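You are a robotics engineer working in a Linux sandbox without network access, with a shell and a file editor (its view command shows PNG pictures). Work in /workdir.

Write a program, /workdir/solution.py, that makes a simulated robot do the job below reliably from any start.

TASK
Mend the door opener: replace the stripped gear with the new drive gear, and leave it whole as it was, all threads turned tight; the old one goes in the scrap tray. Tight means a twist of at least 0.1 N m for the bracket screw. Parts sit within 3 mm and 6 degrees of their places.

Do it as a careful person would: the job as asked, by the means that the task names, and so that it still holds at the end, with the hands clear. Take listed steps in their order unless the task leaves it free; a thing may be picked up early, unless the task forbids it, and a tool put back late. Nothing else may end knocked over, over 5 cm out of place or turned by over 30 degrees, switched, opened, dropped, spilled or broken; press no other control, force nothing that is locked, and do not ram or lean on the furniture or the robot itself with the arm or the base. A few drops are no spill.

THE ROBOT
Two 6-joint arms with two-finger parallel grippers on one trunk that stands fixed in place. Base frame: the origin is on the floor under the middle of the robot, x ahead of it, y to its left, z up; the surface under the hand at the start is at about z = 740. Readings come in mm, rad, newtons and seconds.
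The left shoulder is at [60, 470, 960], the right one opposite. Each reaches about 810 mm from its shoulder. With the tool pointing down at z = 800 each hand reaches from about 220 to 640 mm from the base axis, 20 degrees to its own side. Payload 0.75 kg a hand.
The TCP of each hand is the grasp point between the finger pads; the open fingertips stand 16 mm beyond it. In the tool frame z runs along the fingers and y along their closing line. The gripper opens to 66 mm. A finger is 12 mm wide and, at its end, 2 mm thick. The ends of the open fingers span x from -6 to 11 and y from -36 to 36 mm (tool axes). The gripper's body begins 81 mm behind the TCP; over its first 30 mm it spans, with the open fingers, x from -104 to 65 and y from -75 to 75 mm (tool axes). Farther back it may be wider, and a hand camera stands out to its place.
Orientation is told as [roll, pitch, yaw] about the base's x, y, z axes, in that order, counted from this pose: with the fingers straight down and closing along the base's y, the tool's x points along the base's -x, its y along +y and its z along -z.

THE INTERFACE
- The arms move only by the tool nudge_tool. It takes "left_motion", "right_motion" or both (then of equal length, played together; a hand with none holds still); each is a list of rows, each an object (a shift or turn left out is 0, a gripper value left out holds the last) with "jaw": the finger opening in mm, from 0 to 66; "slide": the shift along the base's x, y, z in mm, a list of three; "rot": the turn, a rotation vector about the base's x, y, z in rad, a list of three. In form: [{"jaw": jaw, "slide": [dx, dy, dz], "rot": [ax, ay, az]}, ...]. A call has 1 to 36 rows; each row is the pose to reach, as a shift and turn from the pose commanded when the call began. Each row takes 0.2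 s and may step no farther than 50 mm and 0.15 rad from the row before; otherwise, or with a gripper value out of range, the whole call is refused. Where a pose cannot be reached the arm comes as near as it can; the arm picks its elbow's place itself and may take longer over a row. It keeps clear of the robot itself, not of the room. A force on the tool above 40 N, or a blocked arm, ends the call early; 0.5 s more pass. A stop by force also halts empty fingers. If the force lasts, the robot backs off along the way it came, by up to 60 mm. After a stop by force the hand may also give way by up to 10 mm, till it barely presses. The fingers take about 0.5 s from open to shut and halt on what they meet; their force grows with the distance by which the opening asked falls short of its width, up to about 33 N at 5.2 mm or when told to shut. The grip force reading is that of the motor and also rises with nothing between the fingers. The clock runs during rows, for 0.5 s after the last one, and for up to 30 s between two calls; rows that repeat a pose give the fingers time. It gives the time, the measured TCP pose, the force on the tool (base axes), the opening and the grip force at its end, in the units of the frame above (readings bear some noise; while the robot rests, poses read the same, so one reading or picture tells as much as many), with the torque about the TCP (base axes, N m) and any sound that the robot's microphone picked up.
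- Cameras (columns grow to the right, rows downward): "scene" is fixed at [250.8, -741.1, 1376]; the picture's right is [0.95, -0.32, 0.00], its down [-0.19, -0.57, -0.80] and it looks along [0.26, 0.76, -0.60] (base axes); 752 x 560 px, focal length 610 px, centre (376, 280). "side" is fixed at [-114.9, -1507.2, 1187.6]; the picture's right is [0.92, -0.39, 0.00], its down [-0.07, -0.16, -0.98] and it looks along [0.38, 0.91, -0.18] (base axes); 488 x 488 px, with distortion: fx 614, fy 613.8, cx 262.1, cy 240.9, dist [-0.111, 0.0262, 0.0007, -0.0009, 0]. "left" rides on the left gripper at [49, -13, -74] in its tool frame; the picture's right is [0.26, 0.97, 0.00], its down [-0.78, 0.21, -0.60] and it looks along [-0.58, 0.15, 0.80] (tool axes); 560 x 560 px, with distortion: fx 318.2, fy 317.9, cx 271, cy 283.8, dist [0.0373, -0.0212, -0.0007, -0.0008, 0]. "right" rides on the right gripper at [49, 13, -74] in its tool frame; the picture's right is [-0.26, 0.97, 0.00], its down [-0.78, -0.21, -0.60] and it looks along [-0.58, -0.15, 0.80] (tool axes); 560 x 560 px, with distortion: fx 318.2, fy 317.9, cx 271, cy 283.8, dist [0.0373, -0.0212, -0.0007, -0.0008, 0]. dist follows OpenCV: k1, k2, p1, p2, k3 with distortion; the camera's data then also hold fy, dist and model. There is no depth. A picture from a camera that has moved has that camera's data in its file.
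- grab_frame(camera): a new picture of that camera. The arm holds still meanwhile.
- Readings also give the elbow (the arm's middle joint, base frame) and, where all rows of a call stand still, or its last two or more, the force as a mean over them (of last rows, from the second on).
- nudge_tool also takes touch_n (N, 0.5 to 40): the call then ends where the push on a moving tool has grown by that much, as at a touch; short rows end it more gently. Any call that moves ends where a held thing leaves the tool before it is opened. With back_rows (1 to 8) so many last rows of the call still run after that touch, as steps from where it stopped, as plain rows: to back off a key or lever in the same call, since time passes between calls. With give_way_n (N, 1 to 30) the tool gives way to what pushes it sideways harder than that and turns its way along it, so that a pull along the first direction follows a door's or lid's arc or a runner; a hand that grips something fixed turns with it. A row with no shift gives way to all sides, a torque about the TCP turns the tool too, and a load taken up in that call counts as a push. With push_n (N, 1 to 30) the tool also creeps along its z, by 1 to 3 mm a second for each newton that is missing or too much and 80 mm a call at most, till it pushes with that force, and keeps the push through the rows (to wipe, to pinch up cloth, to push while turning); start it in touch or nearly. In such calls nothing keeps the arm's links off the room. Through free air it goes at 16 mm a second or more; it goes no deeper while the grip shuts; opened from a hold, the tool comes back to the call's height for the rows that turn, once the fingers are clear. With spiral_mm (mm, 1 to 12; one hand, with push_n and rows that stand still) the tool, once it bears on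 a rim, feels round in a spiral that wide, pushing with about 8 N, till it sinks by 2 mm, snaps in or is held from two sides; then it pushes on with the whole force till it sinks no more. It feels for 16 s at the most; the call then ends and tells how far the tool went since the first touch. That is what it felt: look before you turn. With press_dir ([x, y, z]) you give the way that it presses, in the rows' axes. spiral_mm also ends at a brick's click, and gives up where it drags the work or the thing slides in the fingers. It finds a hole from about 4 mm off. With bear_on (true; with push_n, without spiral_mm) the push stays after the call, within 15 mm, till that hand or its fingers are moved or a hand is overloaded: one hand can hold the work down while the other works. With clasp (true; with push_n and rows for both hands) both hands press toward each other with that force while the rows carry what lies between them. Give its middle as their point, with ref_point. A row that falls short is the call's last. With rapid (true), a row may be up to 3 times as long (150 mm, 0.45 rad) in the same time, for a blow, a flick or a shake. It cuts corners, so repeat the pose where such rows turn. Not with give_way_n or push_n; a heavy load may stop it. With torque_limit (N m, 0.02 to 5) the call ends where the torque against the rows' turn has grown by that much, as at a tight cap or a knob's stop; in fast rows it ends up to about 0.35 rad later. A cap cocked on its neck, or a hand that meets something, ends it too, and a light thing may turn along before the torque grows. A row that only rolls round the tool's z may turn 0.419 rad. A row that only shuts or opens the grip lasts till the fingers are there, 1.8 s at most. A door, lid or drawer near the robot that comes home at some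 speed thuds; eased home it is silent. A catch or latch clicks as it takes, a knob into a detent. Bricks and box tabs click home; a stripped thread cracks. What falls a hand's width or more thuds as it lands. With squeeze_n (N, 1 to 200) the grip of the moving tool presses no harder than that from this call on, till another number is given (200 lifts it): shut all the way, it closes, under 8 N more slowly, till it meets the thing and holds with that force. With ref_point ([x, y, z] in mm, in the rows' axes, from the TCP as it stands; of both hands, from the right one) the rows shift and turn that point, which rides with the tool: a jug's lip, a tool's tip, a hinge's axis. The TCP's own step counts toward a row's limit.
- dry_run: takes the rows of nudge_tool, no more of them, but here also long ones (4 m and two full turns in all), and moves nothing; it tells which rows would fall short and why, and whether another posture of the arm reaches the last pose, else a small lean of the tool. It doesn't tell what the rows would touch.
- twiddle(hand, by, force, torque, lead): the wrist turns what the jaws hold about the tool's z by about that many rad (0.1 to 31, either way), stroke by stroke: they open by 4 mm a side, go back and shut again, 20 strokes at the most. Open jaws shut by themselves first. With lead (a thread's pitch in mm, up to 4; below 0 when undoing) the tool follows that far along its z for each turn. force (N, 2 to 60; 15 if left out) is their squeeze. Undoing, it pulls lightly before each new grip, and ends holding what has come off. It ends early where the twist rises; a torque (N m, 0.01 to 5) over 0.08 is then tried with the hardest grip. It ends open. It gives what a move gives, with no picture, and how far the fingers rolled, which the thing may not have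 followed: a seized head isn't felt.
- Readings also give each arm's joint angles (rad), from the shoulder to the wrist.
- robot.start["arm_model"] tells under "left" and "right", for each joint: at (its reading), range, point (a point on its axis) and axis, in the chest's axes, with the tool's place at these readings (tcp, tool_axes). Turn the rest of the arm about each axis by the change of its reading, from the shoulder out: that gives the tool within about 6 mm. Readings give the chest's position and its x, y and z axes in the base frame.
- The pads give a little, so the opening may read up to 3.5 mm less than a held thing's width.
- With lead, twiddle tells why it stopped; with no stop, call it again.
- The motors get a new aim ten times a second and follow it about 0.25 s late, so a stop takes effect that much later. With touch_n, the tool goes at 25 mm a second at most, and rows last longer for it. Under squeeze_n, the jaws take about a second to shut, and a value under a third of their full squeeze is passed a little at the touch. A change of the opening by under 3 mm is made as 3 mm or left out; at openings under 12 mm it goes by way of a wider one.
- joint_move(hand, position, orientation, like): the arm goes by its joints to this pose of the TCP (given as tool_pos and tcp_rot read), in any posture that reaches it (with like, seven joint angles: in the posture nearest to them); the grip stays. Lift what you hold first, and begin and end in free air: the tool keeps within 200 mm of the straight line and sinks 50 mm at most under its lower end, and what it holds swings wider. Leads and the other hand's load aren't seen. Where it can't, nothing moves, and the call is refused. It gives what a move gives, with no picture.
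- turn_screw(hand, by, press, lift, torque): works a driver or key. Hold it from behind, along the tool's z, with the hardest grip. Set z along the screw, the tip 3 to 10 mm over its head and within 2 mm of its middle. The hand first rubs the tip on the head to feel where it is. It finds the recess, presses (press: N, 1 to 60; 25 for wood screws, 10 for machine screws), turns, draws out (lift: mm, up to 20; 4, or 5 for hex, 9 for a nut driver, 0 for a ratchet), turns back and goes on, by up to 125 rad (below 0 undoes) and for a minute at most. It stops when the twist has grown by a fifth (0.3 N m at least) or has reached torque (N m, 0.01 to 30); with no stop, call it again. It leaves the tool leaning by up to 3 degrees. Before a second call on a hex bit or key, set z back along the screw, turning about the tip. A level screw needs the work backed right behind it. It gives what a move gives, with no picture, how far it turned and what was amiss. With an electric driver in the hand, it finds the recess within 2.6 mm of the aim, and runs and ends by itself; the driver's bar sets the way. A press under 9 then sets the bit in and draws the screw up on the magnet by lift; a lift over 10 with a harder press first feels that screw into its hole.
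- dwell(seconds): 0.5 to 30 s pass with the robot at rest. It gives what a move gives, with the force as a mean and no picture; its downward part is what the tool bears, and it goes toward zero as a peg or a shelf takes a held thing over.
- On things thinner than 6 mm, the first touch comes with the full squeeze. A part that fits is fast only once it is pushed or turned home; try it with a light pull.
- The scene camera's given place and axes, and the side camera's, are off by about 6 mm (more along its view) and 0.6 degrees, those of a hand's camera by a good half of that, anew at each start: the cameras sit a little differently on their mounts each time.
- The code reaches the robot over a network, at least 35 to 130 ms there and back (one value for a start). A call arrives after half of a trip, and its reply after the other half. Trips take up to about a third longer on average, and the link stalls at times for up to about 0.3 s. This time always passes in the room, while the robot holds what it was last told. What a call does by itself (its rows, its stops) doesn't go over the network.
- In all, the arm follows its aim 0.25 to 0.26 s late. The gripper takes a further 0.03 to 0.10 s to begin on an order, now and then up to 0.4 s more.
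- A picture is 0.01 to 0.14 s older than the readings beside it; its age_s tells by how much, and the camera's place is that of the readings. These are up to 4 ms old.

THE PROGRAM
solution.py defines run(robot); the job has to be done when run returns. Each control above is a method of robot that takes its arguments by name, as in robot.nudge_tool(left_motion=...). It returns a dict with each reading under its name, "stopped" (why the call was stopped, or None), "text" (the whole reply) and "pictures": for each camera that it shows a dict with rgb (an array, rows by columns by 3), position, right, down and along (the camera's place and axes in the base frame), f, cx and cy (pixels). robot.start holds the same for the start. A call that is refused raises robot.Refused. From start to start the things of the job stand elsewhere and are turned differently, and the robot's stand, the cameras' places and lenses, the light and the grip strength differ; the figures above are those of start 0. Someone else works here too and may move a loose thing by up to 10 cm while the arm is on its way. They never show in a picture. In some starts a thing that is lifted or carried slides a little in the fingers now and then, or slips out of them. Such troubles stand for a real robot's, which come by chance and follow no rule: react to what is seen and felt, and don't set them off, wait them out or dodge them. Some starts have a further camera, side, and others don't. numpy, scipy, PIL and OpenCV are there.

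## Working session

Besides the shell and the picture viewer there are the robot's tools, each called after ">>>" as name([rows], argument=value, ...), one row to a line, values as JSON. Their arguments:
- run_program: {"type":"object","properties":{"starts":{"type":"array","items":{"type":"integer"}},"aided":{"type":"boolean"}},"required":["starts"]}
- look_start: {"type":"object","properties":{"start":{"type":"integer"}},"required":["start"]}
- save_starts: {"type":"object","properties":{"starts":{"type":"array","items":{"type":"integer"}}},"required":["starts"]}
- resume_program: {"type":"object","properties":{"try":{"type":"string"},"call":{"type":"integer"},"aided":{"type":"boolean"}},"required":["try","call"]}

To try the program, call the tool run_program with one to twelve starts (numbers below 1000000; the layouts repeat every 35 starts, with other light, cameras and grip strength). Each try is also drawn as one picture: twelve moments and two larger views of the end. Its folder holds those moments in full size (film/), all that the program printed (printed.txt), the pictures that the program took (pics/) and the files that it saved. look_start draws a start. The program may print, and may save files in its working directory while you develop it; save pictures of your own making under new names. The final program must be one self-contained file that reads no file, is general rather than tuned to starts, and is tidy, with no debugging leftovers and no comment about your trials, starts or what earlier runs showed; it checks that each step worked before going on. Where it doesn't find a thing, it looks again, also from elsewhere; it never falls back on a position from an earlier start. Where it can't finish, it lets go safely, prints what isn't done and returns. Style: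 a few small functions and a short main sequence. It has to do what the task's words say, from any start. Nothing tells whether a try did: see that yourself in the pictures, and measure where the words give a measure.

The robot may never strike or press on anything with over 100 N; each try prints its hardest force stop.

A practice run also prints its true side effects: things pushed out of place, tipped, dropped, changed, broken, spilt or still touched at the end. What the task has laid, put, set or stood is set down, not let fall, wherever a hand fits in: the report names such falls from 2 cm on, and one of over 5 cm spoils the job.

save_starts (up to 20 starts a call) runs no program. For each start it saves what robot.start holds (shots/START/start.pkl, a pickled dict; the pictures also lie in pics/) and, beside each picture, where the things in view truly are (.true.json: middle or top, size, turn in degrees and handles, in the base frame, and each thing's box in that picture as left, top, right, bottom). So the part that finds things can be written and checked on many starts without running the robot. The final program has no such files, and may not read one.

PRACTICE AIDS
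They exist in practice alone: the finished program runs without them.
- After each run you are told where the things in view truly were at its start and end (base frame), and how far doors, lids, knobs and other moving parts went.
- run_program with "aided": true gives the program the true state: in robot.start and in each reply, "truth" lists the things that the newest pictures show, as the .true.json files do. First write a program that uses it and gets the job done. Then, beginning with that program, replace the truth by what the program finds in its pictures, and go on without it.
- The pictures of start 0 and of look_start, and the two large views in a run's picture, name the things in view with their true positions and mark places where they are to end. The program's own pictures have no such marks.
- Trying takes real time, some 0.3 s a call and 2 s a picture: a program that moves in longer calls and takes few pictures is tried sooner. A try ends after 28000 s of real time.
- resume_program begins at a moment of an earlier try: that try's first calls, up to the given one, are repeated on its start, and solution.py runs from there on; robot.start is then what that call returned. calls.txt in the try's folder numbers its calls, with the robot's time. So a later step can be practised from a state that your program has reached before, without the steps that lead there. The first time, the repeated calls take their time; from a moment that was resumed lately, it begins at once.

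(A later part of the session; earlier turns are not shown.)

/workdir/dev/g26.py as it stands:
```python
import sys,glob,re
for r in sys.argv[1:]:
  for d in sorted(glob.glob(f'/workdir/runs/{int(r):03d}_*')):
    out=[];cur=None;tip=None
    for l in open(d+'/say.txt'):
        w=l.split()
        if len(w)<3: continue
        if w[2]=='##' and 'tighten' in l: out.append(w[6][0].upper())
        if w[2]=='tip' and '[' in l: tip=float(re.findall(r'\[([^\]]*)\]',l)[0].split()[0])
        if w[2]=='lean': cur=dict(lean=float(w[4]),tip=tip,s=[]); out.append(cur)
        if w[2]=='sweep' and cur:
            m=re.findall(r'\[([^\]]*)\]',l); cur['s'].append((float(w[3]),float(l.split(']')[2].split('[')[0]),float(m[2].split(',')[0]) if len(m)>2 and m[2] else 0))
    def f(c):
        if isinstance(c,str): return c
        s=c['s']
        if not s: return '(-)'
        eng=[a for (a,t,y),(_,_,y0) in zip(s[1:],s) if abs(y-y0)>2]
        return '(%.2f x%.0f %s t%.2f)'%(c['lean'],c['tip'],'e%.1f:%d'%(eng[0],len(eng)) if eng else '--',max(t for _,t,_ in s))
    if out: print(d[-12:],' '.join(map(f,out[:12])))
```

>>> run_program(starts=[443,444,445,446,448,449,450,451,452,453,454,482], aided=true)

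```text
start 443: the program ran to its end; ended at 1524 s after 936 calls; force stops 0; side effects: none; picture: runs/095_start443/film.png
truly, at the start (base frame, mm): new drive gear middle [505.0, 149.0, 755.0], turned 157.0 degrees; bearing bracket middle [350.0, -40.0, 818.0], turned -90.0 degrees; chain sprocket middle [350.0, -40.0, 833.0], turned -90.0 degrees; bracket screw middle [350.0, 18.0, 811.0], turned -90.0 degrees; bracket screw middle [350.0, -98.0, 811.0], turned -90.0 degrees; shaft cap middle [350.0, -40.0, 851.0], turned -90.0 degrees; stripped gear middle [350.0, -40.0, 789.0], turned -90.0 degrees; scrap tray inside top [496.0, -286.0, 744.0], turned -14.0 degrees; cross screwdriver middle [325.0, -303.0, 848.0], turned -111.0 degrees; screw block middle [325.0, -240.0, 775.0], turned -93.0 degrees; scrap tray middle [496.0, -286.0, 754.0], turned -104.0 degrees; leaflet middle [709.0, -2.0, 873.0], turned -87.0 degrees
truly, at the end (base frame, mm): new drive gear middle [350.0, -41.0, 789.0], turned -1.0 degrees; bearing bracket middle [350.0, -41.0, 818.0], turned -91.0 degrees; chain sprocket middle [350.0, -40.0, 833.0], turned -88.0 degrees; bracket screw middle [350.0, 18.0, 811.0], turned -133.0 degrees; shaft cap middle [350.0, -40.0, 851.0], turned -88.0 degrees; stripped gear middle [496.0, -274.0, 759.0], turned -143.0 degrees; scrap tray inside top [496.0, -286.0, 744.0], turned -14.0 degrees; cross screwdriver middle [325.0, -303.0, 848.0], turned -95.0 degrees; screw block middle [326.0, -240.0, 775.0], turned -93.0 degrees; scrap tray middle [496.0, -286.0, 754.0], turned -104.0 degrees
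 936  1524 ## end 17 cpu 36.70

start 444: the program ran to its end; ended at 1467 s after 910 calls; force stops 0; side effects: none; picture: runs/095_start444/film.png
truly, at the start (base frame, mm): new drive gear middle [466.0, 219.0, 755.0], turned 119.0 degrees; bearing bracket middle [400.0, -40.0, 818.0], turned -90.0 degrees; chain sprocket middle [400.0, -40.0, 833.0], turned -90.0 degrees; bracket screw middle [400.0, 18.0, 811.0], turned -90.0 degrees; bracket screw middle [400.0, -98.0, 811.0], turned -90.0 degrees; shaft cap middle [400.0, -40.0, 851.0], turned -90.0 degrees; stripped gear middle [400.0, -40.0, 789.0], turned -90.0 degrees; scrap tray inside top [484.0, -276.0, 744.0], turned 28.0 degrees; cross screwdriver middle [350.0, -308.0, 848.0], turned -83.0 degrees; screw block middle [321.0, -252.0, 775.0], turned -65.0 degrees; scrap tray middle [484.0, -276.0, 754.0], turned -62.0 degrees; leaflet middle [695.0, 50.0, 873.0], turned -92.0 degrees
truly, at the end (base frame, mm): new drive gear middle [400.0, -40.0, 789.0], turned 110.0 degrees; bearing bracket middle [400.0, -40.0, 818.0], turned -91.0 degrees; chain sprocket middle [400.0, -39.0, 833.0], turned -92.0 degrees; bracket screw middle [400.0, 18.0, 811.0], turned -142.0 degrees; bracket screw middle [400.0, -98.0, 811.0], turned -130.0 degrees; shaft cap middle [400.0, -40.0, 851.0], turned -91.0 degrees; stripped gear middle [490.0, -277.0, 759.0], turned -158.0 degrees; scrap tray inside top [484.0, -276.0, 744.0], turned 28.0 degrees; cross screwdriver middle [344.0, -311.0, 848.0], turned -19.0 degrees; screw block middle [321.0, -252.0, 775.0], turned -65.0 degrees; scrap tray middle [484.0, -276.0, 754.0], turned -62.0 degrees
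 910  1467 ## end 17 cpu 28.36

start 445: the program ran to its end; ended at 1429 s after 938 calls; force stops 0; side effects: none; picture: runs/095_start445/film.png
truly, at the start (base frame, mm): new drive gear middle [492.0, 149.0, 755.0], turned -155.0 degrees; bearing bracket middle [350.0, -90.0, 818.0], turned -90.0 degrees; chain sprocket middle [350.0, -90.0, 833.0], turned -90.0 degrees; bracket screw middle [350.0, -32.0, 811.0], turned -90.0 degrees; bracket screw middle [350.0, -148.0, 811.0], turned -90.0 degrees; shaft cap middle [350.0, -90.0, 851.0], turned -90.0 degrees; stripped gear middle [350.0, -90.0, 789.0], turned -90.0 degrees; scrap tray inside top [498.0, -344.0, 744.0], turned 18.0 degrees; cross screwdriver middle [307.0, -377.0, 848.0], turned -129.0 degrees; screw block middle [326.0, -316.0, 775.0], turned -111.0 degrees; scrap tray middle [498.0, -344.0, 754.0], turned -72.0 degrees; leaflet middle [705.0, -1.0, 873.0], turned -79.0 degrees
truly, at the end (base frame, mm): new drive gear middle [350.0, -89.0, 789.0], turned -144.0 degrees; bearing bracket middle [350.0, -90.0, 818.0], turned -90.0 degrees; chain sprocket middle [350.0, -90.0, 833.0], turned -89.0 degrees; bracket screw middle [350.0, -32.0, 811.0], turned -102.0 degrees; bracket screw middle [350.0, -148.0, 811.0], turned -123.0 degrees; shaft cap middle [350.0, -90.0, 851.0], turned -110.0 degrees; stripped gear middle [501.0, -339.0, 759.0], turned -167.0 degrees; scrap tray inside top [498.0, -344.0, 744.0], turned 17.0 degrees; cross screwdriver middle [308.0, -379.0, 848.0], turned -155.0 degrees; screw block middle [328.0, -317.0, 775.0], turned -112.0 degrees; scrap tray middle [498.0, -344.0, 754.0], turned -73.0 degrees
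 938  1429 ## end 17 cpu 33.64

start 446: the program ran to its end; ended at 1497 s after 904 calls; force stops 0; side effects: none; picture: runs/095_start446/film.png
truly, at the start (base frame, mm): new drive gear middle [585.0, 292.0, 755.0], turned 28.0 degrees; bearing bracket middle [450.0, 10.0, 818.0], turned -90.0 degrees; chain sprocket middle [450.0, 10.0, 833.0], turned -90.0 degrees; bracket screw middle [450.0, 68.0, 811.0], turned -90.0 degrees; bracket screw middle [450.0, -48.0, 811.0], turned -90.0 degrees; shaft cap middle [450.0, 10.0, 851.0], turned -90.0 degrees; stripped gear middle [450.0, 10.0, 789.0], turned -90.0 degrees; scrap tray inside top [578.0, -189.0, 744.0], turned -7.0 degrees; cross screwdriver middle [398.0, -365.0, 848.0], turned -110.0 degrees; screw block middle [397.0, -301.0, 775.0], turned -92.0 degrees
truly, at the end (base frame, mm): new drive gear middle [450.0, 9.0, 789.0], turned -2.0 degrees; bearing bracket middle [450.0, 11.0, 818.0], turned -91.0 degrees; chain sprocket middle [450.0, 10.0, 833.0], turned -86.0 degrees; bracket screw middle [450.0, 68.0, 811.0], turned -118.0 degrees; bracket screw middle [450.0, -48.0, 811.0], turned -138.0 degrees; shaft cap middle [450.0, 10.0, 851.0], turned -87.0 degrees; stripped gear middle [582.0, -187.0, 759.0], turned -109.0 degrees; scrap tray inside top [578.0, -189.0, 744.0], turned -7.0 degrees; cross screwdriver middle [392.0, -363.0, 848.0], turned -58.0 degrees; screw block middle [397.0, -301.0, 775.0], turned -92.0 degrees
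 904  1497 ## end 17 cpu 32.93

start 448: the program ran to its end; ended at 1510 s after 912 calls; force stops 0; side effects: none; picture: runs/095_start448/film.png
truly, at the start (base frame, mm): new drive gear middle [504.0, 326.0, 755.0], turned -130.0 degrees; bearing bracket middle [450.0, -40.0, 818.0], turned -90.0 degrees; chain sprocket middle [450.0, -40.0, 833.0], turned -90.0 degrees; bracket screw middle [450.0, 18.0, 811.0], turned -90.0 degrees; bracket screw middle [450.0, -98.0, 811.0], turned -90.0 degrees; shaft cap middle [450.0, -40.0, 851.0], turned -90.0 degrees; stripped gear middle [450.0, -40.0, 789.0], turned -90.0 degrees; scrap tray inside top [551.0, -258.0, 744.0], turned 15.0 degrees; cross screwdriver middle [424.0, -420.0, 848.0], turned -81.0 degrees; screw block middle [393.0, -365.0, 775.0], turned -63.0 degrees; scrap tray middle [551.0, -258.0, 754.0], turned -75.0 degrees
truly, at the end (base frame, mm): new drive gear middle [450.0, -40.0, 789.0], turned -129.0 degrees; bearing bracket middle [449.0, -40.0, 818.0], turned -90.0 degrees; chain sprocket middle [450.0, -40.0, 833.0], turned -97.0 degrees; bracket screw middle [450.0, 18.0, 811.0], turned 156.0 degrees; bracket screw middle [450.0, -98.0, 811.0], turned -135.0 degrees; shaft cap middle [450.0, -40.0, 851.0], turned -95.0 degrees; stripped gear middle [552.0, -256.0, 759.0], turned -76.0 degrees; scrap tray inside top [551.0, -258.0, 744.0], turned 15.0 degrees; cross screwdriver middle [422.0, -424.0, 848.0], turned -18.0 degrees; screw block middle [393.0, -365.0, 775.0], turned -62.0 degrees; scrap tray middle [551.0, -258.0, 754.0], turned -75.0 degrees
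 912  1510 ## end 17 cpu 34.57

start 449: the program ran to its end; ended at 1591 s after 994 calls; force stops 0; side effects: none; picture: runs/095_start449/film.png
truly, at the start (base frame, mm): new drive gear middle [683.0, 300.0, 755.0], turned 117.0 degrees; bearing bracket middle [400.0, 10.0, 818.0], turned -90.0 degrees; chain sprocket middle [400.0, 10.0, 833.0], turned -90.0 degrees; bracket screw middle [400.0, 68.0, 811.0], turned -90.0 degrees; bracket screw middle [400.0, -48.0, 811.0], turned -90.0 degrees; shaft cap middle [400.0, 10.0, 851.0], turned -90.0 degrees; stripped gear middle [400.0, 10.0, 789.0], turned -90.0 degrees; scrap tray inside top [473.0, -228.0, 744.0], turned -1.0 degrees; cross screwdriver middle [302.0, -296.0, 848.0], turned -108.0 degrees; screw block middle [300.0, -233.0, 775.0], turned -90.0 degrees; scrap tray middle [473.0, -228.0, 754.0], turned -91.0 degrees
truly, at the end (base frame, mm): new drive gear middle [400.0, 10.0, 789.0], turned 80.0 degrees; bearing bracket middle [400.0, 10.0, 818.0], turned -91.0 degrees; chain sprocket middle [400.0, 10.0, 833.0], turned -103.0 degrees; bracket screw middle [400.0, 68.0, 811.0], turned -139.0 degrees; bracket screw middle [400.0, -48.0, 811.0], turned -120.0 degrees; shaft cap middle [400.0, 10.0, 851.0], turned -92.0 degrees; stripped gear middle [475.0, -225.0, 759.0], turned -154.0 degrees; scrap tray inside top [473.0, -228.0, 744.0], turned -1.0 degrees; cross screwdriver middle [301.0, -296.0, 848.0], turned -99.0 degrees; screw block middle [299.0, -233.0, 775.0], turned -90.0 degrees; scrap tray middle [473.0, -228.0, 754.0], turned -91.0 degrees
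 994  1591 ## end 17 cpu 32.15

start 450: the program ran to its end; ended at 1580 s after 980 calls; force stops 0; side effects: none; picture: runs/095_start450/film.png
truly, at the start (base frame, mm): new drive gear middle [554.0, 169.0, 755.0], turned -107.0 degrees; bearing bracket middle [400.0, -40.0, 818.0], turned -90.0 degrees; chain sprocket middle [400.0, -40.0, 833.0], turned -90.0 degrees; bracket screw middle [400.0, 18.0, 811.0], turned -90.0 degrees; bracket screw middle [400.0, -98.0, 811.0], turned -90.0 degrees; shaft cap middle [400.0, -40.0, 851.0], turned -90.0 degrees; stripped gear middle [400.0, -40.0, 789.0], turned -90.0 degrees; scrap tray inside top [527.0, -282.0, 744.0], turned -5.0 degrees; cross screwdriver middle [383.0, -379.0, 848.0], turned -74.0 degrees; screw block middle [346.0, -329.0, 775.0], turned -56.0 degrees; scrap tray middle [527.0, -282.0, 754.0], turned -95.0 degrees
truly, at the end (base frame, mm): new drive gear middle [400.0, -40.0, 789.0], turned -125.0 degrees; bearing bracket middle [400.0, -41.0, 818.0], turned -91.0 degrees; chain sprocket middle [400.0, -40.0, 833.0], turned -92.0 degrees; bracket screw middle [400.0, 18.0, 811.0], turned -128.0 degrees; bracket screw middle [400.0, -98.0, 811.0], turned 165.0 degrees; shaft cap middle [400.0, -40.0, 851.0], turned -91.0 degrees; stripped gear middle [528.0, -278.0, 759.0], turned -160.0 degrees; scrap tray inside top [527.0, -282.0, 744.0], turned -5.0 degrees; cross screwdriver middle [379.0, -378.0, 848.0], turned -49.0 degrees; screw block middle [344.0, -330.0, 775.0], turned -54.0 degrees; scrap tray middle [527.0, -282.0, 754.0], turned -95.0 degrees
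 980  1580 ## end 17 cpu 33.89

start 451: the program ran to its end; ended at 1449 s after 912 calls; force stops 0; side effects: none; picture: runs/095_start451/film.png
truly, at the start (base frame, mm): new drive gear middle [530.0, 378.0, 755.0], turned 179.0 degrees; bearing bracket middle [400.0, 10.0, 818.0], turned -90.0 degrees; chain sprocket middle [400.0, 10.0, 833.0], turned -90.0 degrees; bracket screw middle [400.0, 68.0, 811.0], turned -90.0 degrees; bracket screw middle [400.0, -48.0, 811.0], turned -90.0 degrees; shaft cap middle [400.0, 10.0, 851.0], turned -90.0 degrees; stripped gear middle [400.0, 10.0, 789.0], turned -90.0 degrees; scrap tray inside top [429.0, -247.0, 744.0], turned -2.0 degrees; cross screwdriver middle [320.0, -327.0, 848.0], turned -99.0 degrees; screw block middle [307.0, -265.0, 775.0], turned -81.0 degrees; scrap tray middle [429.0, -247.0, 754.0], turned -92.0 degrees
truly, at the end (base frame, mm): new drive gear middle [400.0, 10.0, 789.0], turned 95.0 degrees; bearing bracket middle [400.0, 10.0, 818.0], turned -91.0 degrees; chain sprocket middle [400.0, 10.0, 833.0], turned -91.0 degrees; bracket screw middle [400.0, 68.0, 811.0], turned -121.0 degrees; bracket screw middle [400.0, -48.0, 811.0], turned -154.0 degrees; shaft cap middle [400.0, 10.0, 851.0], turned -91.0 degrees; stripped gear middle [434.0, -242.0, 759.0], turned -134.0 degrees; scrap tray inside top [429.0, -247.0, 744.0], turned -2.0 degrees; cross screwdriver middle [314.0, -329.0, 848.0], turned -31.0 degrees; screw block middle [307.0, -265.0, 775.0], turned -80.0 degrees; scrap tray middle [429.0, -247.0, 754.0], turned -92.0 degrees
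 912  1449 ## end 17 cpu 31.25

start 452: the program ran to its end; ended at 1755 s after 1050 calls; force stops 0; side effects: none; picture: runs/095_start452/film.png
truly, at the start (base frame, mm): new drive gear middle [612.0, 176.0, 755.0], turned 76.0 degrees; bearing bracket middle [450.0, 60.0, 818.0], turned -90.0 degrees; chain sprocket middle [450.0, 60.0, 833.0], turned -90.0 degrees; bracket screw middle [450.0, 118.0, 811.0], turned -90.0 degrees; bracket screw middle [450.0, 2.0, 811.0], turned -90.0 degrees; shaft cap middle [450.0, 60.0, 851.0], turned -90.0 degrees; stripped gear middle [450.0, 60.0, 789.0], turned -90.0 degrees; scrap tray inside top [674.0, -151.0, 744.0], turned -35.0 degrees; cross screwdriver middle [349.0, -235.0, 848.0], turned -121.0 degrees; screw block middle [360.0, -173.0, 775.0], turned -103.0 degrees; scrap tray middle [674.0, -151.0, 754.0], turned -125.0 degrees
truly, at the end (base frame, mm): new drive gear middle [450.0, 60.0, 789.0], turned 37.0 degrees; bearing bracket middle [450.0, 60.0, 818.0], turned -89.0 degrees; chain sprocket middle [450.0, 60.0, 833.0], turned -83.0 degrees; bracket screw middle [450.0, 118.0, 811.0], turned -177.0 degrees; bracket screw middle [450.0, 2.0, 811.0], turned 70.0 degrees; shaft cap middle [450.0, 60.0, 851.0], turned -83.0 degrees; stripped gear middle [678.0, -145.0, 759.0], turned -117.0 degrees; scrap tray inside top [674.0, -151.0, 744.0], turned -35.0 degrees; cross screwdriver middle [343.0, -232.0, 848.0], turned -74.0 degrees; screw block middle [361.0, -173.0, 775.0], turned -103.0 degrees
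1050  1755 ## end 17 cpu 52.99

start 453: the program ran to its end; ended at 2073 s after 1357 calls; force stops 0; side effects: none; picture: runs/095_start453/film.png
truly, at the start (base frame, mm): new drive gear middle [669.0, 333.0, 755.0], turned -54.0 degrees; bearing bracket middle [450.0, 60.0, 818.0], turned -90.0 degrees; chain sprocket middle [450.0, 60.0, 833.0], turned -90.0 degrees; bracket screw middle [450.0, 118.0, 811.0], turned -90.0 degrees; bracket screw middle [450.0, 2.0, 811.0], turned -90.0 degrees; shaft cap middle [450.0, 60.0, 851.0], turned -90.0 degrees; stripped gear middle [450.0, 60.0, 789.0], turned -90.0 degrees; scrap tray inside top [526.0, -141.0, 744.0], turned -33.0 degrees; cross screwdriver middle [385.0, -234.0, 848.0], turned -76.0 degrees; screw block middle [349.0, -182.0, 775.0], turned -58.0 degrees; scrap tray middle [526.0, -141.0, 754.0], turned -123.0 degrees
truly, at the end (base frame, mm): new drive gear middle [450.0, 60.0, 789.0], turned -91.0 degrees; bearing bracket middle [450.0, 61.0, 818.0], turned -91.0 degrees; chain sprocket middle [450.0, 60.0, 833.0], turned -83.0 degrees; bracket screw middle [450.0, 118.0, 811.0], turned -172.0 degrees; bracket screw middle [450.0, 2.0, 811.0], turned 88.0 degrees; shaft cap middle [450.0, 60.0, 851.0], turned -83.0 degrees; stripped gear middle [521.0, -133.0, 759.0], turned -68.0 degrees; scrap tray inside top [526.0, -141.0, 744.0], turned -33.0 degrees; cross screwdriver middle [387.0, -235.0, 848.0], turned -103.0 degrees; screw block middle [349.0, -182.0, 775.0], turned -58.0 degrees
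1357  2072 ## end 17 cpu 41.24

start 454: the program ran to its end; ended at 1590 s after 961 calls; force stops 0; side effects: none; picture: runs/095_start454/film.png
truly, at the start (base frame, mm): new drive gear middle [514.0, 344.0, 755.0], turned -29.0 degrees; bearing bracket middle [450.0, 60.0, 818.0], turned -90.0 degrees; chain sprocket middle [450.0, 60.0, 833.0], turned -90.0 degrees; bracket screw middle [450.0, 118.0, 811.0], turned -90.0 degrees; bracket screw middle [450.0, 2.0, 811.0], turned -90.0 degrees; shaft cap middle [450.0, 60.0, 851.0], turned -90.0 degrees; stripped gear middle [450.0, 60.0, 789.0], turned -90.0 degrees; scrap tray inside top [582.0, -211.0, 744.0], turned -14.0 degrees; cross screwdriver middle [389.0, -311.0, 848.0], turned -80.0 degrees; screw block middle [357.0, -257.0, 775.0], turned -62.0 degrees; scrap tray middle [582.0, -211.0, 754.0], turned -104.0 degrees
truly, at the end (base frame, mm): new drive gear middle [450.0, 60.0, 789.0], turned -100.0 degrees; bearing bracket middle [449.0, 60.0, 818.0], turned -90.0 degrees; chain sprocket middle [450.0, 60.0, 833.0], turned -86.0 degrees; bracket screw middle [450.0, 118.0, 811.0], turned -156.0 degrees; bracket screw middle [450.0, 2.0, 811.0], turned 167.0 degrees; shaft cap middle [450.0, 60.0, 851.0], turned -87.0 degrees; stripped gear middle [583.0, -200.0, 759.0], turned -118.0 degrees; scrap tray inside top [582.0, -211.0, 744.0], turned -14.0 degrees; cross screwdriver middle [390.0, -309.0, 848.0], turned -74.0 degrees; screw block middle [358.0, -257.0, 775.0], turned -61.0 degrees; scrap tray middle [582.0, -211.0, 754.0], turned -104.0 degrees
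 961  1590 ## end 17 cpu 27.40

start 482: the program ran to its end; ended at 1458 s after 899 calls; force stops 0; side effects: none; picture: runs/095_start482/film.png
truly, at the start (base frame, mm): new drive gear middle [517.0, -20.0, 755.0], turned 92.0 degrees; bearing bracket middle [350.0, -40.0, 818.0], turned -90.0 degrees; chain sprocket middle [350.0, -40.0, 833.0], turned -90.0 degrees; bracket screw middle [350.0, 18.0, 811.0], turned -90.0 degrees; bracket screw middle [350.0, -98.0, 811.0], turned -90.0 degrees; shaft cap middle [350.0, -40.0, 851.0], turned -90.0 degrees; stripped gear middle [350.0, -40.0, 789.0], turned -90.0 degrees; scrap tray inside top [491.0, -242.0, 744.0], turned 26.0 degrees; cross screwdriver middle [321.0, -385.0, 848.0], turned -118.0 degrees; screw block middle [329.0, -322.0, 775.0], turned -100.0 degrees; scrap tray middle [491.0, -242.0, 754.0], turned -64.0 degrees; leaflet middle [721.0, 22.0, 873.0], turned -97.0 degrees
truly, at the end (base frame, mm): new drive gear middle [350.0, -40.0, 789.0], turned 102.0 degrees; bearing bracket middle [350.0, -40.0, 818.0], turned -90.0 degrees; chain sprocket middle [350.0, -40.0, 833.0], turned -51.0 degrees; bracket screw middle [350.0, 18.0, 811.0], turned -172.0 degrees; bracket screw middle [350.0, -98.0, 811.0], turned 175.0 degrees; shaft cap middle [350.0, -40.0, 851.0], turned -89.0 degrees; stripped gear middle [491.0, -240.0, 759.0], turned -137.0 degrees; scrap tray inside top [491.0, -242.0, 744.0], turned 26.0 degrees; cross screwdriver middle [321.0, -385.0, 848.0], turned -114.0 degrees; screw block middle [329.0, -322.0, 775.0], turned -100.0 degrees; scrap tray middle [491.0, -242.0, 754.0], turned -64.0 degrees
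 899  1458 ## end 17 cpu 44.90
```

```bash
cd /workdir/dev; cp -r p p_095; python3 sm.py 095 | cut -c1-260; python3 g26.py 095 | cut -c1-330; cd ../runs; awk '/## /{on=($4==11)} on' 095_start452/say.txt | grep -E "sweep" | cut -c1-170 | tail -14;  awk '/## /{on=($4==11)} on' 095_start453/say.txt | grep -E "sweep" | cut -c1-170 | tail -14
```

```text
095_start443 ## end 17 rocks  sweeps 2
    [7] 389 SLIP; [7] 390 the left arm was stopped on its way
095_start444 ## end 17 rocks 8:2 sweeps 2
095_start445 ## end 17 rocks  sweeps 2
095_start446 ## end 17 rocks 5:1 14:1 sweeps 2
095_start448 ## end 17 rocks 8:1 sweeps 2
095_start449 ## end 17 rocks  sweeps 3
095_start450 ## end 17 rocks  sweeps 3
    [7] 388 the new gear has moved
095_start451 ## end 17 rocks  sweeps 2
095_start452 ## end 17 rocks  sweeps 3
095_start453 ## end 17 rocks  sweeps 13
095_start454 ## end 17 rocks 8:1 sweeps 3
095_start482 ## end 17 rocks  sweeps 2
095_start443 R (0.00 x58 e0.6:6 t0.41) L (0.00 x59 e-0.2:4 t0.41)
095_start444 R (0.00 x57 e0.1:5 t0.42) L (0.00 x55 e0.8:13 t0.48)
095_start445 R (0.00 x56 e0.2:5 t0.43) L (0.00 x52 e0.3:4 t0.37)
095_start446 R (0.00 x53 e-0.1:4 t0.33) L (0.11 x51 e0.3:6 t0.39)
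095_start448 R (0.00 x55 e0.1:5 t0.38) L (0.00 x55 e0.8:8 t0.38)
095_start449 R (0.00 x54 e-0.3:7 t0.13) (0.00 x55 e0.2:5 t0.43) L (0.03 x53 e-0.2:5 t0.42)
095_start450 R (0.00 x54 e0.8:6 t0.30) L (0.00 x51 e0.5:14 t0.11) (0.00 x52 e0.8:9 t0.36)
095_start451 R (0.00 x55 e-0.4:4 t0.33) L (0.00 x56 e0.0:4 t0.32)
095_start452 R (0.00 x54 e0.5:5 t0.40) L (0.25 x44 e-0.5:6 t0.21) (0.19 x54 e0.5:1 t0.34)
095_start453 R (0.00 x54 e0.8:3 t0.09) (0.00 x52 e0.8:16 t0.06) (0.00 x49 e0.8:6 t0.07) (0.00 x57 e0.8:6 t0.11) (0.00 x52 e0.8:15 t0.08) (0.00 x51 -- t0.10) (0.00 x56 e0.7:2 t0.09) (0.00 x53 e0.6:3 t0.38) L (0.24 x51 -- t0.08) (0.23 x54 e-0.5:3 t0.16)
095_start454 R (0.00 x53 e0.8:17 t0.11) (0.00 x53 e0.5:4 t0.35) L (0.17 x51 e-0.3:6 t0.35)
095_start482 R (0.00 x57 e0.7:5 t0.45) L (0.00 x56 e0.8:5 t0.39)
 828  1396   sweep 0.90 [-0.19  0.95 -1.11] [  6.9  -11.03   7.8 ] -0.01 [103.0]
 829  1398   sweep 0.79 [-0.27  0.84 -2.05] [  7.56 -10.35   8.4 ] 0.08 [102.0]
 830  1399   sweep 0.68 [ 0.09  0.9  -2.09] [ 5.54 -7.07  9.6 ] 0.06 [100.0]
 831  1401   sweep 0.57 [ 0.07  0.83 -2.02] [ 6.53 -5.08  9.1 ] 0.10 [98.0]
 832  1402   sweep 0.46 [ 0.08  0.69 -2.06] [ 6.02 -3.85  9.8 ] 0.14 [93.0]
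 833  1404   sweep 0.35 [ 0.4   0.63 -2.04] [ 7.8  -3.52  8.7 ] 0.20 [88.0]
 834  1406   sweep 0.24 [ 0.55  0.39 -2.11] [ 6.23 -1.67  8.7 ] 0.27 [82.0]
 835  1408   sweep 0.13 [ 0.95  0.59 -2.12] [ 7.31 -1.34  8.8 ] 0.32 [76.0]
 836  1410   sweep 0.02 [ 1.2   0.85 -2.12] [ 8.17 -1.34 10.7 ] 0.40 [71.0]
1002  1577   sweep -0.20 [-1.29 -1.15 -7.08] [-7.83 -2.57  1.1 ] 0.02 [104.0]
1003  1578   sweep -0.31 [-0.71 -0.87 -7.56] [-9.47 -3.35  6.1 ] 0.00 [104.0]
1004  1579   sweep -0.42 [ 0.03 -0.24 -7.41] [ 0.19 -0.98  8.5 ] 0.01 [104.0]
1005  1580   sweep -0.53 [-0.03 -0.36 -7.3 ] [-0.18 -0.79  7.4 ] 0.01 [104.0]
1006  1582   sweep -0.64 [ 0.41 -0.59 -7.59] [-5.14 -5.56  2.6 ] 0.02 [104.0]
1007  1583   sweep -0.75 [ 0.51 -0.66 -8.39] [-5.89 -7.52  4.6 ] 0.07 [104.0]
1008  1585   sweep -0.86 [-0.13 -0.67 -8.24] [-1.79 -3.31 -2.63] 0.09 [104.0]
1009  1586   sweep -0.97 [-1.62  0.24 -5.89] [0.89 3.51 0.36] 0.01 [104.0]
1022  1605   sweep 0.90 [-0.15  3.4  -7.9 ] [  7.77 -10.86   3.44] 0.07 [104.0]
1023  1606   sweep 0.79 [-0.22  2.46 -8.49] [ 7.33 -8.11  3.17] 0.11 [104.0]
1024  1608   sweep 0.68 [-0.03  2.36 -8.41] [10.58 -9.28  5.76] 0.08 [104.0]
1025  1610   sweep 0.57 [ 0.19  2.13 -8.45] [ 9.61 -8.26  5.2 ] 0.17 [100.0]
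1026  1612   sweep 0.46 [ 0.45  1.86 -8.47] [ 7.67 -4.53  3.5 ] 0.32 [94.0]
1027  1614   sweep 0.35 [ 0.7   1.75 -8.56] [10.99 -4.22  5.9 ] 0.38 [88.0]
```

```bash
cd /workdir/runs; awk '/## /{on=($4==11||$4==12||$4==13)} on' 095_start453/say.txt | grep -vE "  land \[|route|locate|sweep -?0\.(79|68|57|35|24|13|09|20|31|53|64|75) |dark|  out" | cut -c1-170 | head -190
```

```text
 777  1238 ## 11 tighten the right screw
 782  1249 block [ 1.82 -7.76  0.08] 0.83
 782  1249    * cross screwdriver [385.0, -234.0, 848.0] -76.00 86
 782  1249    * screw block [349.0, -182.0, 775.0] -58.00 0
 782  1249 driver [  3.77   3.31 195.  ]
 787  1260 pinched [-0.52  0.08 -0.63] 22.6 [-1.2 -1.1 -0.5]
 788  1263 lifted [-0.95  0.19 85.4 ] 22.6 [ 1.5  0.4 -5.4]
 795  1273 collar 0.20 7.25 [ 59.79   0.   126.  ]
 795  1273 tip [ 54.05   0.58 128.69] [448.17   2.79 825.95]
 795  1273    * cross screwdriver [448.0, -7.0, 936.0] 35.00 87
 795  1273 pinpoint [0.01 0.24 0.  ] 0.75
 795  1273 lean 0.05 0.00
 803  1283     landed [1.52 1.44 0.06] [0.4 1.3 2.1] 6
 804  1284   sweep 0.90 [-0.76  0.37 -4.82] [ 5.42 -9.83  5.75] 0.07 [35.0]
 808  1290   sweep 0.46 [ 0.83  3.84 -7.31] [ 9.1  -4.91  2.3 ] -0.06 [25.0]
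 812  1297   sweep 0.02 [ 0.46  0.13 -7.26] [12.29 -0.12  6.6 ] 0.01 [25.0]
 816  1305   sweep -0.42 [ 0.26 -0.59 -7.46] [-7.79 -4.32  7.1 ] 0.03 [25.0]
 820  1310   sweep -0.86 [-0.93 -2.01 -5.35] [-1.72 -1.96  0.58] -0.03 [18.0]
 821  1311   sweep -0.97 [ 0.92 -0.59 -7.27] [-3.21 -5.52  2.92] 0.04 [16.0]
 828  1322 collar 0.19 0 [ 50.98   0.58 129.99]
 828  1322 tip [ 51.63   0.39 129.72] [451.81   2.95 836.36]
 828  1322    * cross screwdriver [447.0, -6.0, 947.0] 20.00 84
 828  1322 pinpoint [0.02 0.14 0.  ] 0.87
 828  1322 lean 0.05 0.00
 834  1330     landed [ 0.    0.45 -2.56] [1.4 1.2 2.4] 4
 835  1330   sweep 0.90 [-0.22  0.5  -5.14] [ 5.14 -9.78  6.27] 0.03 [16.0]
 839  1336   sweep 0.46 [ 0.62  2.65 -8.39] [ 6.34 -3.73 -0.3 ] -0.04 [1.0]
 843  1344   sweep 0.02 [-0.07 -0.43 -8.2 ] [5.79 0.28 0.2 ] 0.01 [-24.0]
 847  1351   sweep -0.42 [ 0.83 -0.34 -8.59] [-6.99 -3.81  4.9 ] 0.03 [-49.0]
 851  1356   sweep -0.86 [ 0.47 -0.49 -8.21] [6.56 8.7  3.67] 0.02 [-74.0]
 852  1357   sweep -0.97 [ 0.2  -0.34 -8.28] [4.67 9.28 2.19] 0.01 [-81.0]
 859  1368 collar 0.19 0 [ 48.99   0.39 130.78]
 859  1368 tip [ 48.77   0.11 130.87] [451.07   4.08 842.51]
 859  1368    * cross screwdriver [445.0, -7.0, 953.0] 29.00 84
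 859  1368 pinpoint [0.08 0.05 0.  ] 1.00
 859  1368 lean 0.07 0.00
 864  1374     landed [-0.47 -0.12 -5.12] [-6.7 -6.3 -1.2] 3
 865  1375   sweep 0.90 [-0.24  0.79 -5.64] [ 4.68 -8.36  8.25] 0.04 [-81.0]
 869  1381   sweep 0.46 [ 0.4   1.08 -5.77] [ 3.91 -2.56  2.  ] -0.05 [-102.0]
 873  1388   sweep 0.02 [ 0.3  -2.2  -5.97] [-0.26 -1.11  2.1 ] 0.01 [-102.0]
 877  1394   sweep -0.42 [ -1.12  -2.3  -10.35] [-1.96 -2.37  2.4 ] -0.01 [-115.0]
 881  1401   sweep -0.86 [-0.39  1.71 -9.95] [6.84 8.91 4.54] 0.03 [-115.0]
 882  1402   sweep -0.97 [ -0.47   0.71 -10.  ] [-4.01 -6.43  7.15] 0.03 [-115.0]
 889  1413 collar 0.21 0 [ 57.37   0.11 127.18]
 889  1413 tip [ 57.07  -0.12 127.31] [452.41 -11.31 839.91]
 889  1413    * cross screwdriver [444.0, -12.0, 950.0] -20.00 84
 889  1413 pinpoint [ 0.1  -0.39  0.  ] 0.68
 889  1413 lean 0.03 0.00
 897  1424     landed [ 2.2   1.45 -1.6 ] [-6.1 -4.9 -1.6] 6
 898  1425   sweep 0.90 [ 1.16  0.82 -5.47] [ 5.75 -8.96  3.38] 0.04 [-115.0]
 902  1431   sweep 0.46 [ 1.75  1.68 -7.5 ] [11.6  -6.11  4.3 ] 0.08 [-126.0]
 906  1437   sweep 0.02 [ 0.82 -1.27 -7.68] [10.89 -1.22  3.4 ] -0.03 [-126.0]
 910  1442   sweep -0.42 [-0.23  3.78 -5.91] [-1.48  0.17  9.1 ] 0.02 [-143.0]
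 914  1448   sweep -0.86 [-0.63  1.48 -5.98] [-0.32 -1.4   7.8 ] 0.01 [-154.0]
 915  1448   sweep -0.97 [-1.18 -1.27 -6.97] [4.06 7.94 0.62] 0.08 [-154.0]
 922  1459 collar 0.19 0 [ 51.59  -0.12 129.73]
 922  1459 tip [ 52.04   0.55 129.55] [450.42   5.29 837.94]
 922  1459    * cross screwdriver [448.0, -6.0, 948.0] 38.00 85
 922  1459 pinpoint [0.05 0.01 0.  ] 1.00
 922  1459 lean 0.05 0.00
 928  1467     landed [-0.89 -1.06 -4.36] [-3.5 -3.9 -0.6] 4
 929  1469   sweep 0.90 [ 0.03  1.92 -8.5 ] [  7.08 -10.73   3.66] 0.07 [-154.0]
 933  1476   sweep 0.46 [ 0.35  0.95 -8.39] [11.   -6.95  3.9 ] 0.06 [-179.0]
 937  1484   sweep 0.02 [-1.11 -2.32 -8.01] [-5.75 -0.49 -4.  ] 0.01 [156.0]
 941  1489   sweep -0.42 [ 1.38 -0.61 -8.8 ] [-4.51 -3.24  0.8 ] 0.03 [131.0]
 945  1494   sweep -0.86 [ 2.31 -1.01 -7.49] [5.93 5.75 2.29] 0.08 [114.0]
 946  1495   sweep -0.97 [ 2.56 -0.91 -7.76] [ -5.18 -10.97   9.03] 0.07 [114.0]
 953  1506 collar 0.19 0 [ 50.57   0.55 130.15]
 953  1506 tip [ 51.31   0.14 129.85] [451.4    0.96 841.04]
 953  1506    * cross screwdriver [445.0, -8.0, 951.0] 20.00 84
 953  1506 pinpoint [ 0.03 -0.    0.  ] 0.87
 953  1506 lean 0.05 0.00
 960  1515     landed [ 0.48  0.08 -2.72] [-5.3 -5.7 -0.4] 5
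 961  1516   sweep 0.90 [ 0.66  0.36 -5.65] [ 5.53 -8.92  5.99] 0.04 [114.0]
 965  1522   sweep 0.46 [ 0.48  1.06 -5.78] [10.77 -6.79  6.5 ] 0.10 [112.0]
 969  1528   sweep 0.02 [-0.4  -0.3  -5.57] [11.51 -0.79  6.  ] 0.02 [111.0]
 973  1534   sweep -0.42 [-1.79 -0.9  -7.44] [-9.58 -4.32 -3.7 ] 0.04 [111.0]
 977  1540   sweep -0.86 [-2.22 -0.74 -9.42] [5.76 7.08 1.84] -0.03 [111.0]
 978  1542   sweep -0.97 [ 0.96  1.11 -6.38] [ 0.64  1.67 -0.  ] 0.01 [111.0]
 985  1553 collar 0.20 0 [ 56.67   0.14 127.5 ]
 985  1553 tip [ 56.13  -0.16 127.75] [454.06  -3.27 839.06]
 985  1553    * cross screwdriver [447.0, -8.0, 949.0] -5.00 84
 985  1553 pinpoint [0.07 0.03 0.  ] 0.81
 985  1553 lean 0.04 0.00
 991  1561     landed [-1.15 -0.25 -5.34] [-4.7 -4.6  1.3] 4
 992  1562   sweep 0.90 [ 0.12  1.57 -5.2 ] [ 4.08 -7.65  5.46] -0.01 [111.0]
 996  1568   sweep 0.46 [ 0.53  2.26 -7.39] [10.14 -6.72  4.5 ] 0.06 [104.0]
1000  1575   sweep 0.02 [-0.22 -0.52 -7.5 ] [ 9.43 -0.9   1.3 ] 0.00 [104.0]
1004  1579   sweep -0.42 [ 0.03 -0.24 -7.41] [ 0.19 -0.98  8.5 ] 0.01 [104.0]
1008  1585   sweep -0.86 [-0.13 -0.67 -8.24] [-1.79 -3.31 -2.63] 0.09 [104.0]
1009  1586   sweep -0.97 [-1.62  0.24 -5.89] [0.89 3.51 0.36] 0.01 [104.0]
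1016  1597 collar 0.19 0 [ 52.04  -0.16 129.55]
1016  1597 tip [ 52.68   0.33 129.28] [450.74   4.05 841.74]
1016  1597    * cross screwdriver [447.0, -7.0, 952.0] 32.00 85
1016  1597 pinpoint [ 0.03  0.04 -0.  ] 1.00
1016  1597 lean 0.05 0.00
1021  1604     landed [-1.66 -1.08 -5.61] [-8.  -8.1 -2.7] 3
1022  1605   sweep 0.90 [-0.15  3.4  -7.9 ] [  7.77 -10.86   3.44] 0.07 [104.0]
1026  1612   sweep 0.46 [ 0.45  1.86 -8.47] [ 7.67 -4.53  3.5 ] 0.32 [94.0]
1028  1616 ## 12 tighten the left screw
1034  1622 collar 0.19 0 [ 50.54   0.33 130.17]
1034  1622 tip [ 50.56   0.07 130.16] [449.28   4.3  839.86]
1034  1622    * cross screwdriver [444.0, -6.0, 950.0] 26.00 84
1041  1632 pinpoint [ 0.08  0.16 -0.  ] 1.00
1041  1632 lean 0.32 0.24
1047  1640     landed [-1.83  0.96 -2.47] [-7.5 -9.2 -2.4] 4
1048  1641   sweep 0.90 [-0.1  -0.94 -5.1 ] [-6.75  8.76  0.93] -0.09 [-134.0]
1052  1645   sweep 0.46 [ 0.81  0.4  -5.09] [-10.15   4.9    6.83] -0.02 [-134.0]
1056  1649   sweep 0.02 [-0.7  -0.09 -8.26] [-8.89 -0.02 -1.53] 0.02 [-134.0]
1060  1653   sweep -0.42 [-1.41  1.9  -7.93] [-1.86 -0.46 -0.64] -0.00 [-134.0]
1064  1657   sweep -0.86 [-0.86  0.73 -6.44] [-3.33 -5.78  0.49] -0.02 [-134.0]
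1065  1659   sweep -0.97 [ 0.22  1.7  -8.61] [-4.77 -8.64  8.1 ] 0.08 [-134.0]
1076  1676 collar 0.20 0 [ 54.36   0.07 128.55]
1076  1676 tip [ 54.26   0.35 128.6 ] [453.31  -3.21 842.52]
1076  1676    * cross screwdriver [446.0, -10.0, 953.0] 6.00 83
1082  1684 pinpoint [ 0.05  0.06 -0.  ] 1.00
1082  1684 lean 0.32 0.23
1091  1696     landed [-1.03 -0.01 -4.17] [-8.2 -9.6 -2.6] 7
1092  1697   sweep 0.90 [ 0.7   4.11 -6.84] [-5.38  7.92  8.73] -0.08 [-134.0]
1096  1704   sweep 0.46 [ 0.4  -2.13 -7.98] [ 9.58 -7.51  2.85] 0.02 [-136.0]
1100  1708   sweep 0.02 [-0.16 -0.24 -7.55] [11.02 -1.02  1.84] 0.01 [-136.0]
1104  1712   sweep -0.42 [ 0.07  1.38 -7.64] [13.05  7.32  0.57] 0.07 [-137.0]
1108  1718   sweep -0.86 [-0.32  1.75 -7.32] [ 5.49  8.47 -0.79] 0.03 [-154.0]
1109  1718   sweep -0.97 [-0.69 -0.41 -5.61] [ 3.34  7.83 -1.08] -0.03 [-154.0]
1119  1734 collar 0.19 0 [ 48.65   0.35 130.91]
1119  1734 tip [ 49.     0.31 130.77] [451.3    8.47 841.49]
1119  1734    * cross screwdriver [446.0, -6.0, 952.0] 40.00 84
1126  1744 pinpoint [0.06 0.06 0.  ] 1.00
1126  1744 lean 0.32 0.25
1133  1753     landed [-0.38 -0.73 -3.44] [2.7 3.3 0.7] 5
1134  1754   sweep 0.90 [ 0.17 -0.44 -4.99] [ 3.98 -7.33  7.6 ] 0.09 [-154.0]
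1138  1758   sweep 0.46 [ 2.16 -1.83 -8.57] [ 7.29 -5.58  1.14] 0.02 [-154.0]
1142  1762   sweep 0.02 [ 2.94 -1.15 -7.88] [-1.96 -0.28  0.19] -0.02 [-154.0]
1146  1768   sweep -0.42 [-2.02  1.22 -7.76] [-4.11 -3.12  1.91] 0.01 [-154.0]
1150  1774   sweep -0.86 [ 2.22 -0.61 -7.5 ] [-5.5  -8.72  9.6 ] 0.06 [-154.0]
1151  1776   sweep -0.97 [ 2.57 -0.89 -7.52] [-4.5  -7.51  8.8 ] 0.08 [-154.0]
1162  1793 collar 0.20 0 [ 56.09   0.31 127.77]
1162  1793 tip [ 55.23  -0.04 128.16] [450.55  -5.61 842.16]
1162  1793    * cross screwdriver [443.0, -9.0, 953.0] -8.00 83
1168  1801 pinpoint [-0.03  0.04  0.  ] 1.00
1168  1801 lean 0.31 0.22
1176  1811     landed [-0.33  1.25  0.27] [-1.1 -1.3  0.3] 6
1177  1812   sweep 0.90 [-0.85 -0.79 -4.74] [-6.18  9.98  1.95] -0.08 [-154.0]
1181  1819   sweep 0.46 [-3.09  0.24 -5.07] [ 4.66 -1.02 -0.57] 0.05 [-154.0]
1185  1824   sweep 0.02 [-1.26 -1.53 -7.17] [-10.18   0.42  -0.28] -0.03 [-154.0]
1189  1829   sweep -0.42 [ 0.57 -0.16 -3.22] [-2.29 -1.05  1.31] -0.06 [-154.0]
1193  1833   sweep -0.86 [-3.23 -0.6  -3.66] [-7.69 -9.74  1.72] 0.08 [-154.0]
1194  1834   sweep -0.97 [ 1.12  0.1  -5.32] [ 1.7   3.26 -1.42] 0.04 [-154.0]
1205  1850 collar 0.21 0 [ 58.81  -0.04 126.48]
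1205  1850 tip [ 59.89   0.03 125.95] [452.41  -5.3  841.32]
1205  1850    * cross screwdriver [446.0, -9.0, 951.0] -11.00 84
1211  1859 pinpoint [0.17 0.14 0.  ] 1.00
1211  1859 lean 0.31 0.20
1224  1875     landed [-0.55  0.87 -1.13] [-2.7 -2.4  0.8] 11
1225  1876   sweep 0.90 [ 0.15  2.93 -6.77] [-4.62  7.69  6.21] 0.04 [-154.0]
1229  1884   sweep 0.46 [ 1.02  0.72 -6.5 ] [ 3.92 -1.79  0.98] -0.06 [-165.0]
1233  1890   sweep 0.02 [ 0.38 -0.76 -6.82] [ 8.11 -1.18  2.51] -0.03 [-165.0]
1237  1894   sweep -0.42 [-0.45 -0.18 -6.54] [-6.29 -4.15  0.95] 0.03 [-165.0]
1241  1899   sweep -0.86 [-0.23  0.66 -7.63] [0.26 1.06 3.15] 0.00 [-165.0]
1242  1900   sweep -0.97 [ 0.22  0.85 -7.16] [ 2.48  5.41 -1.52] 0.39 [-168.0]
1243  1901   sweep -1.08 [ 2.62  0.63 -7.16] [ 4.35  8.42 13.61] 0.29 [-171.0]
1244  1904 ## 13 put the screwdriver back
1252  1918 collar 0.21 0 [ 58.48   0.03 126.64]
1252  1918 tip [ 58.71   0.11 126.53] [ 354.92 -226.73  839.11]
1252  1918    * cross screwdriver [349.0, -234.0, 948.0] -64.00 87
1252  1918 block [ 0.45 -0.87  0.37] 0.59
1252  1918 pinpoint [-0.8  -0.48  0.  ] 1.00
1258  1926     landed [ 1.    0.02 -4.57] [-1.1 -1.   0.6] 4
1259  1928    ease [ 1.64  1.71 50.46] [ 4.5  4.7 -1.4]
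1260  1930    ease [ 1.66  1.78 38.32] [-0.1  0.4  1.6]
1261  1932    ease [ 2.01  2.1  25.18] [-0.2  0.3  1.6]
1262  1935    ease [ 2.17  1.91 12.25] [0.4 0.9 1.5]
1263  1937    ease [ 1.17  2.06 -1.9 ] [0.1 0.4 1.3]
1264  1937 stood [ 1.14  1.88 -4.87] [ 0.7 -0.1  1.7]
1269  1946 block [0.02 0.69 0.28] 0.90
1269  1946    * cross screwdriver [387.0, -235.0, 848.0] -103.00 88
1269  1946    * screw block [349.0, -182.0, 775.0] -58.00 0
1269  1946 driver [  7.97   0.28 195.  ]
```

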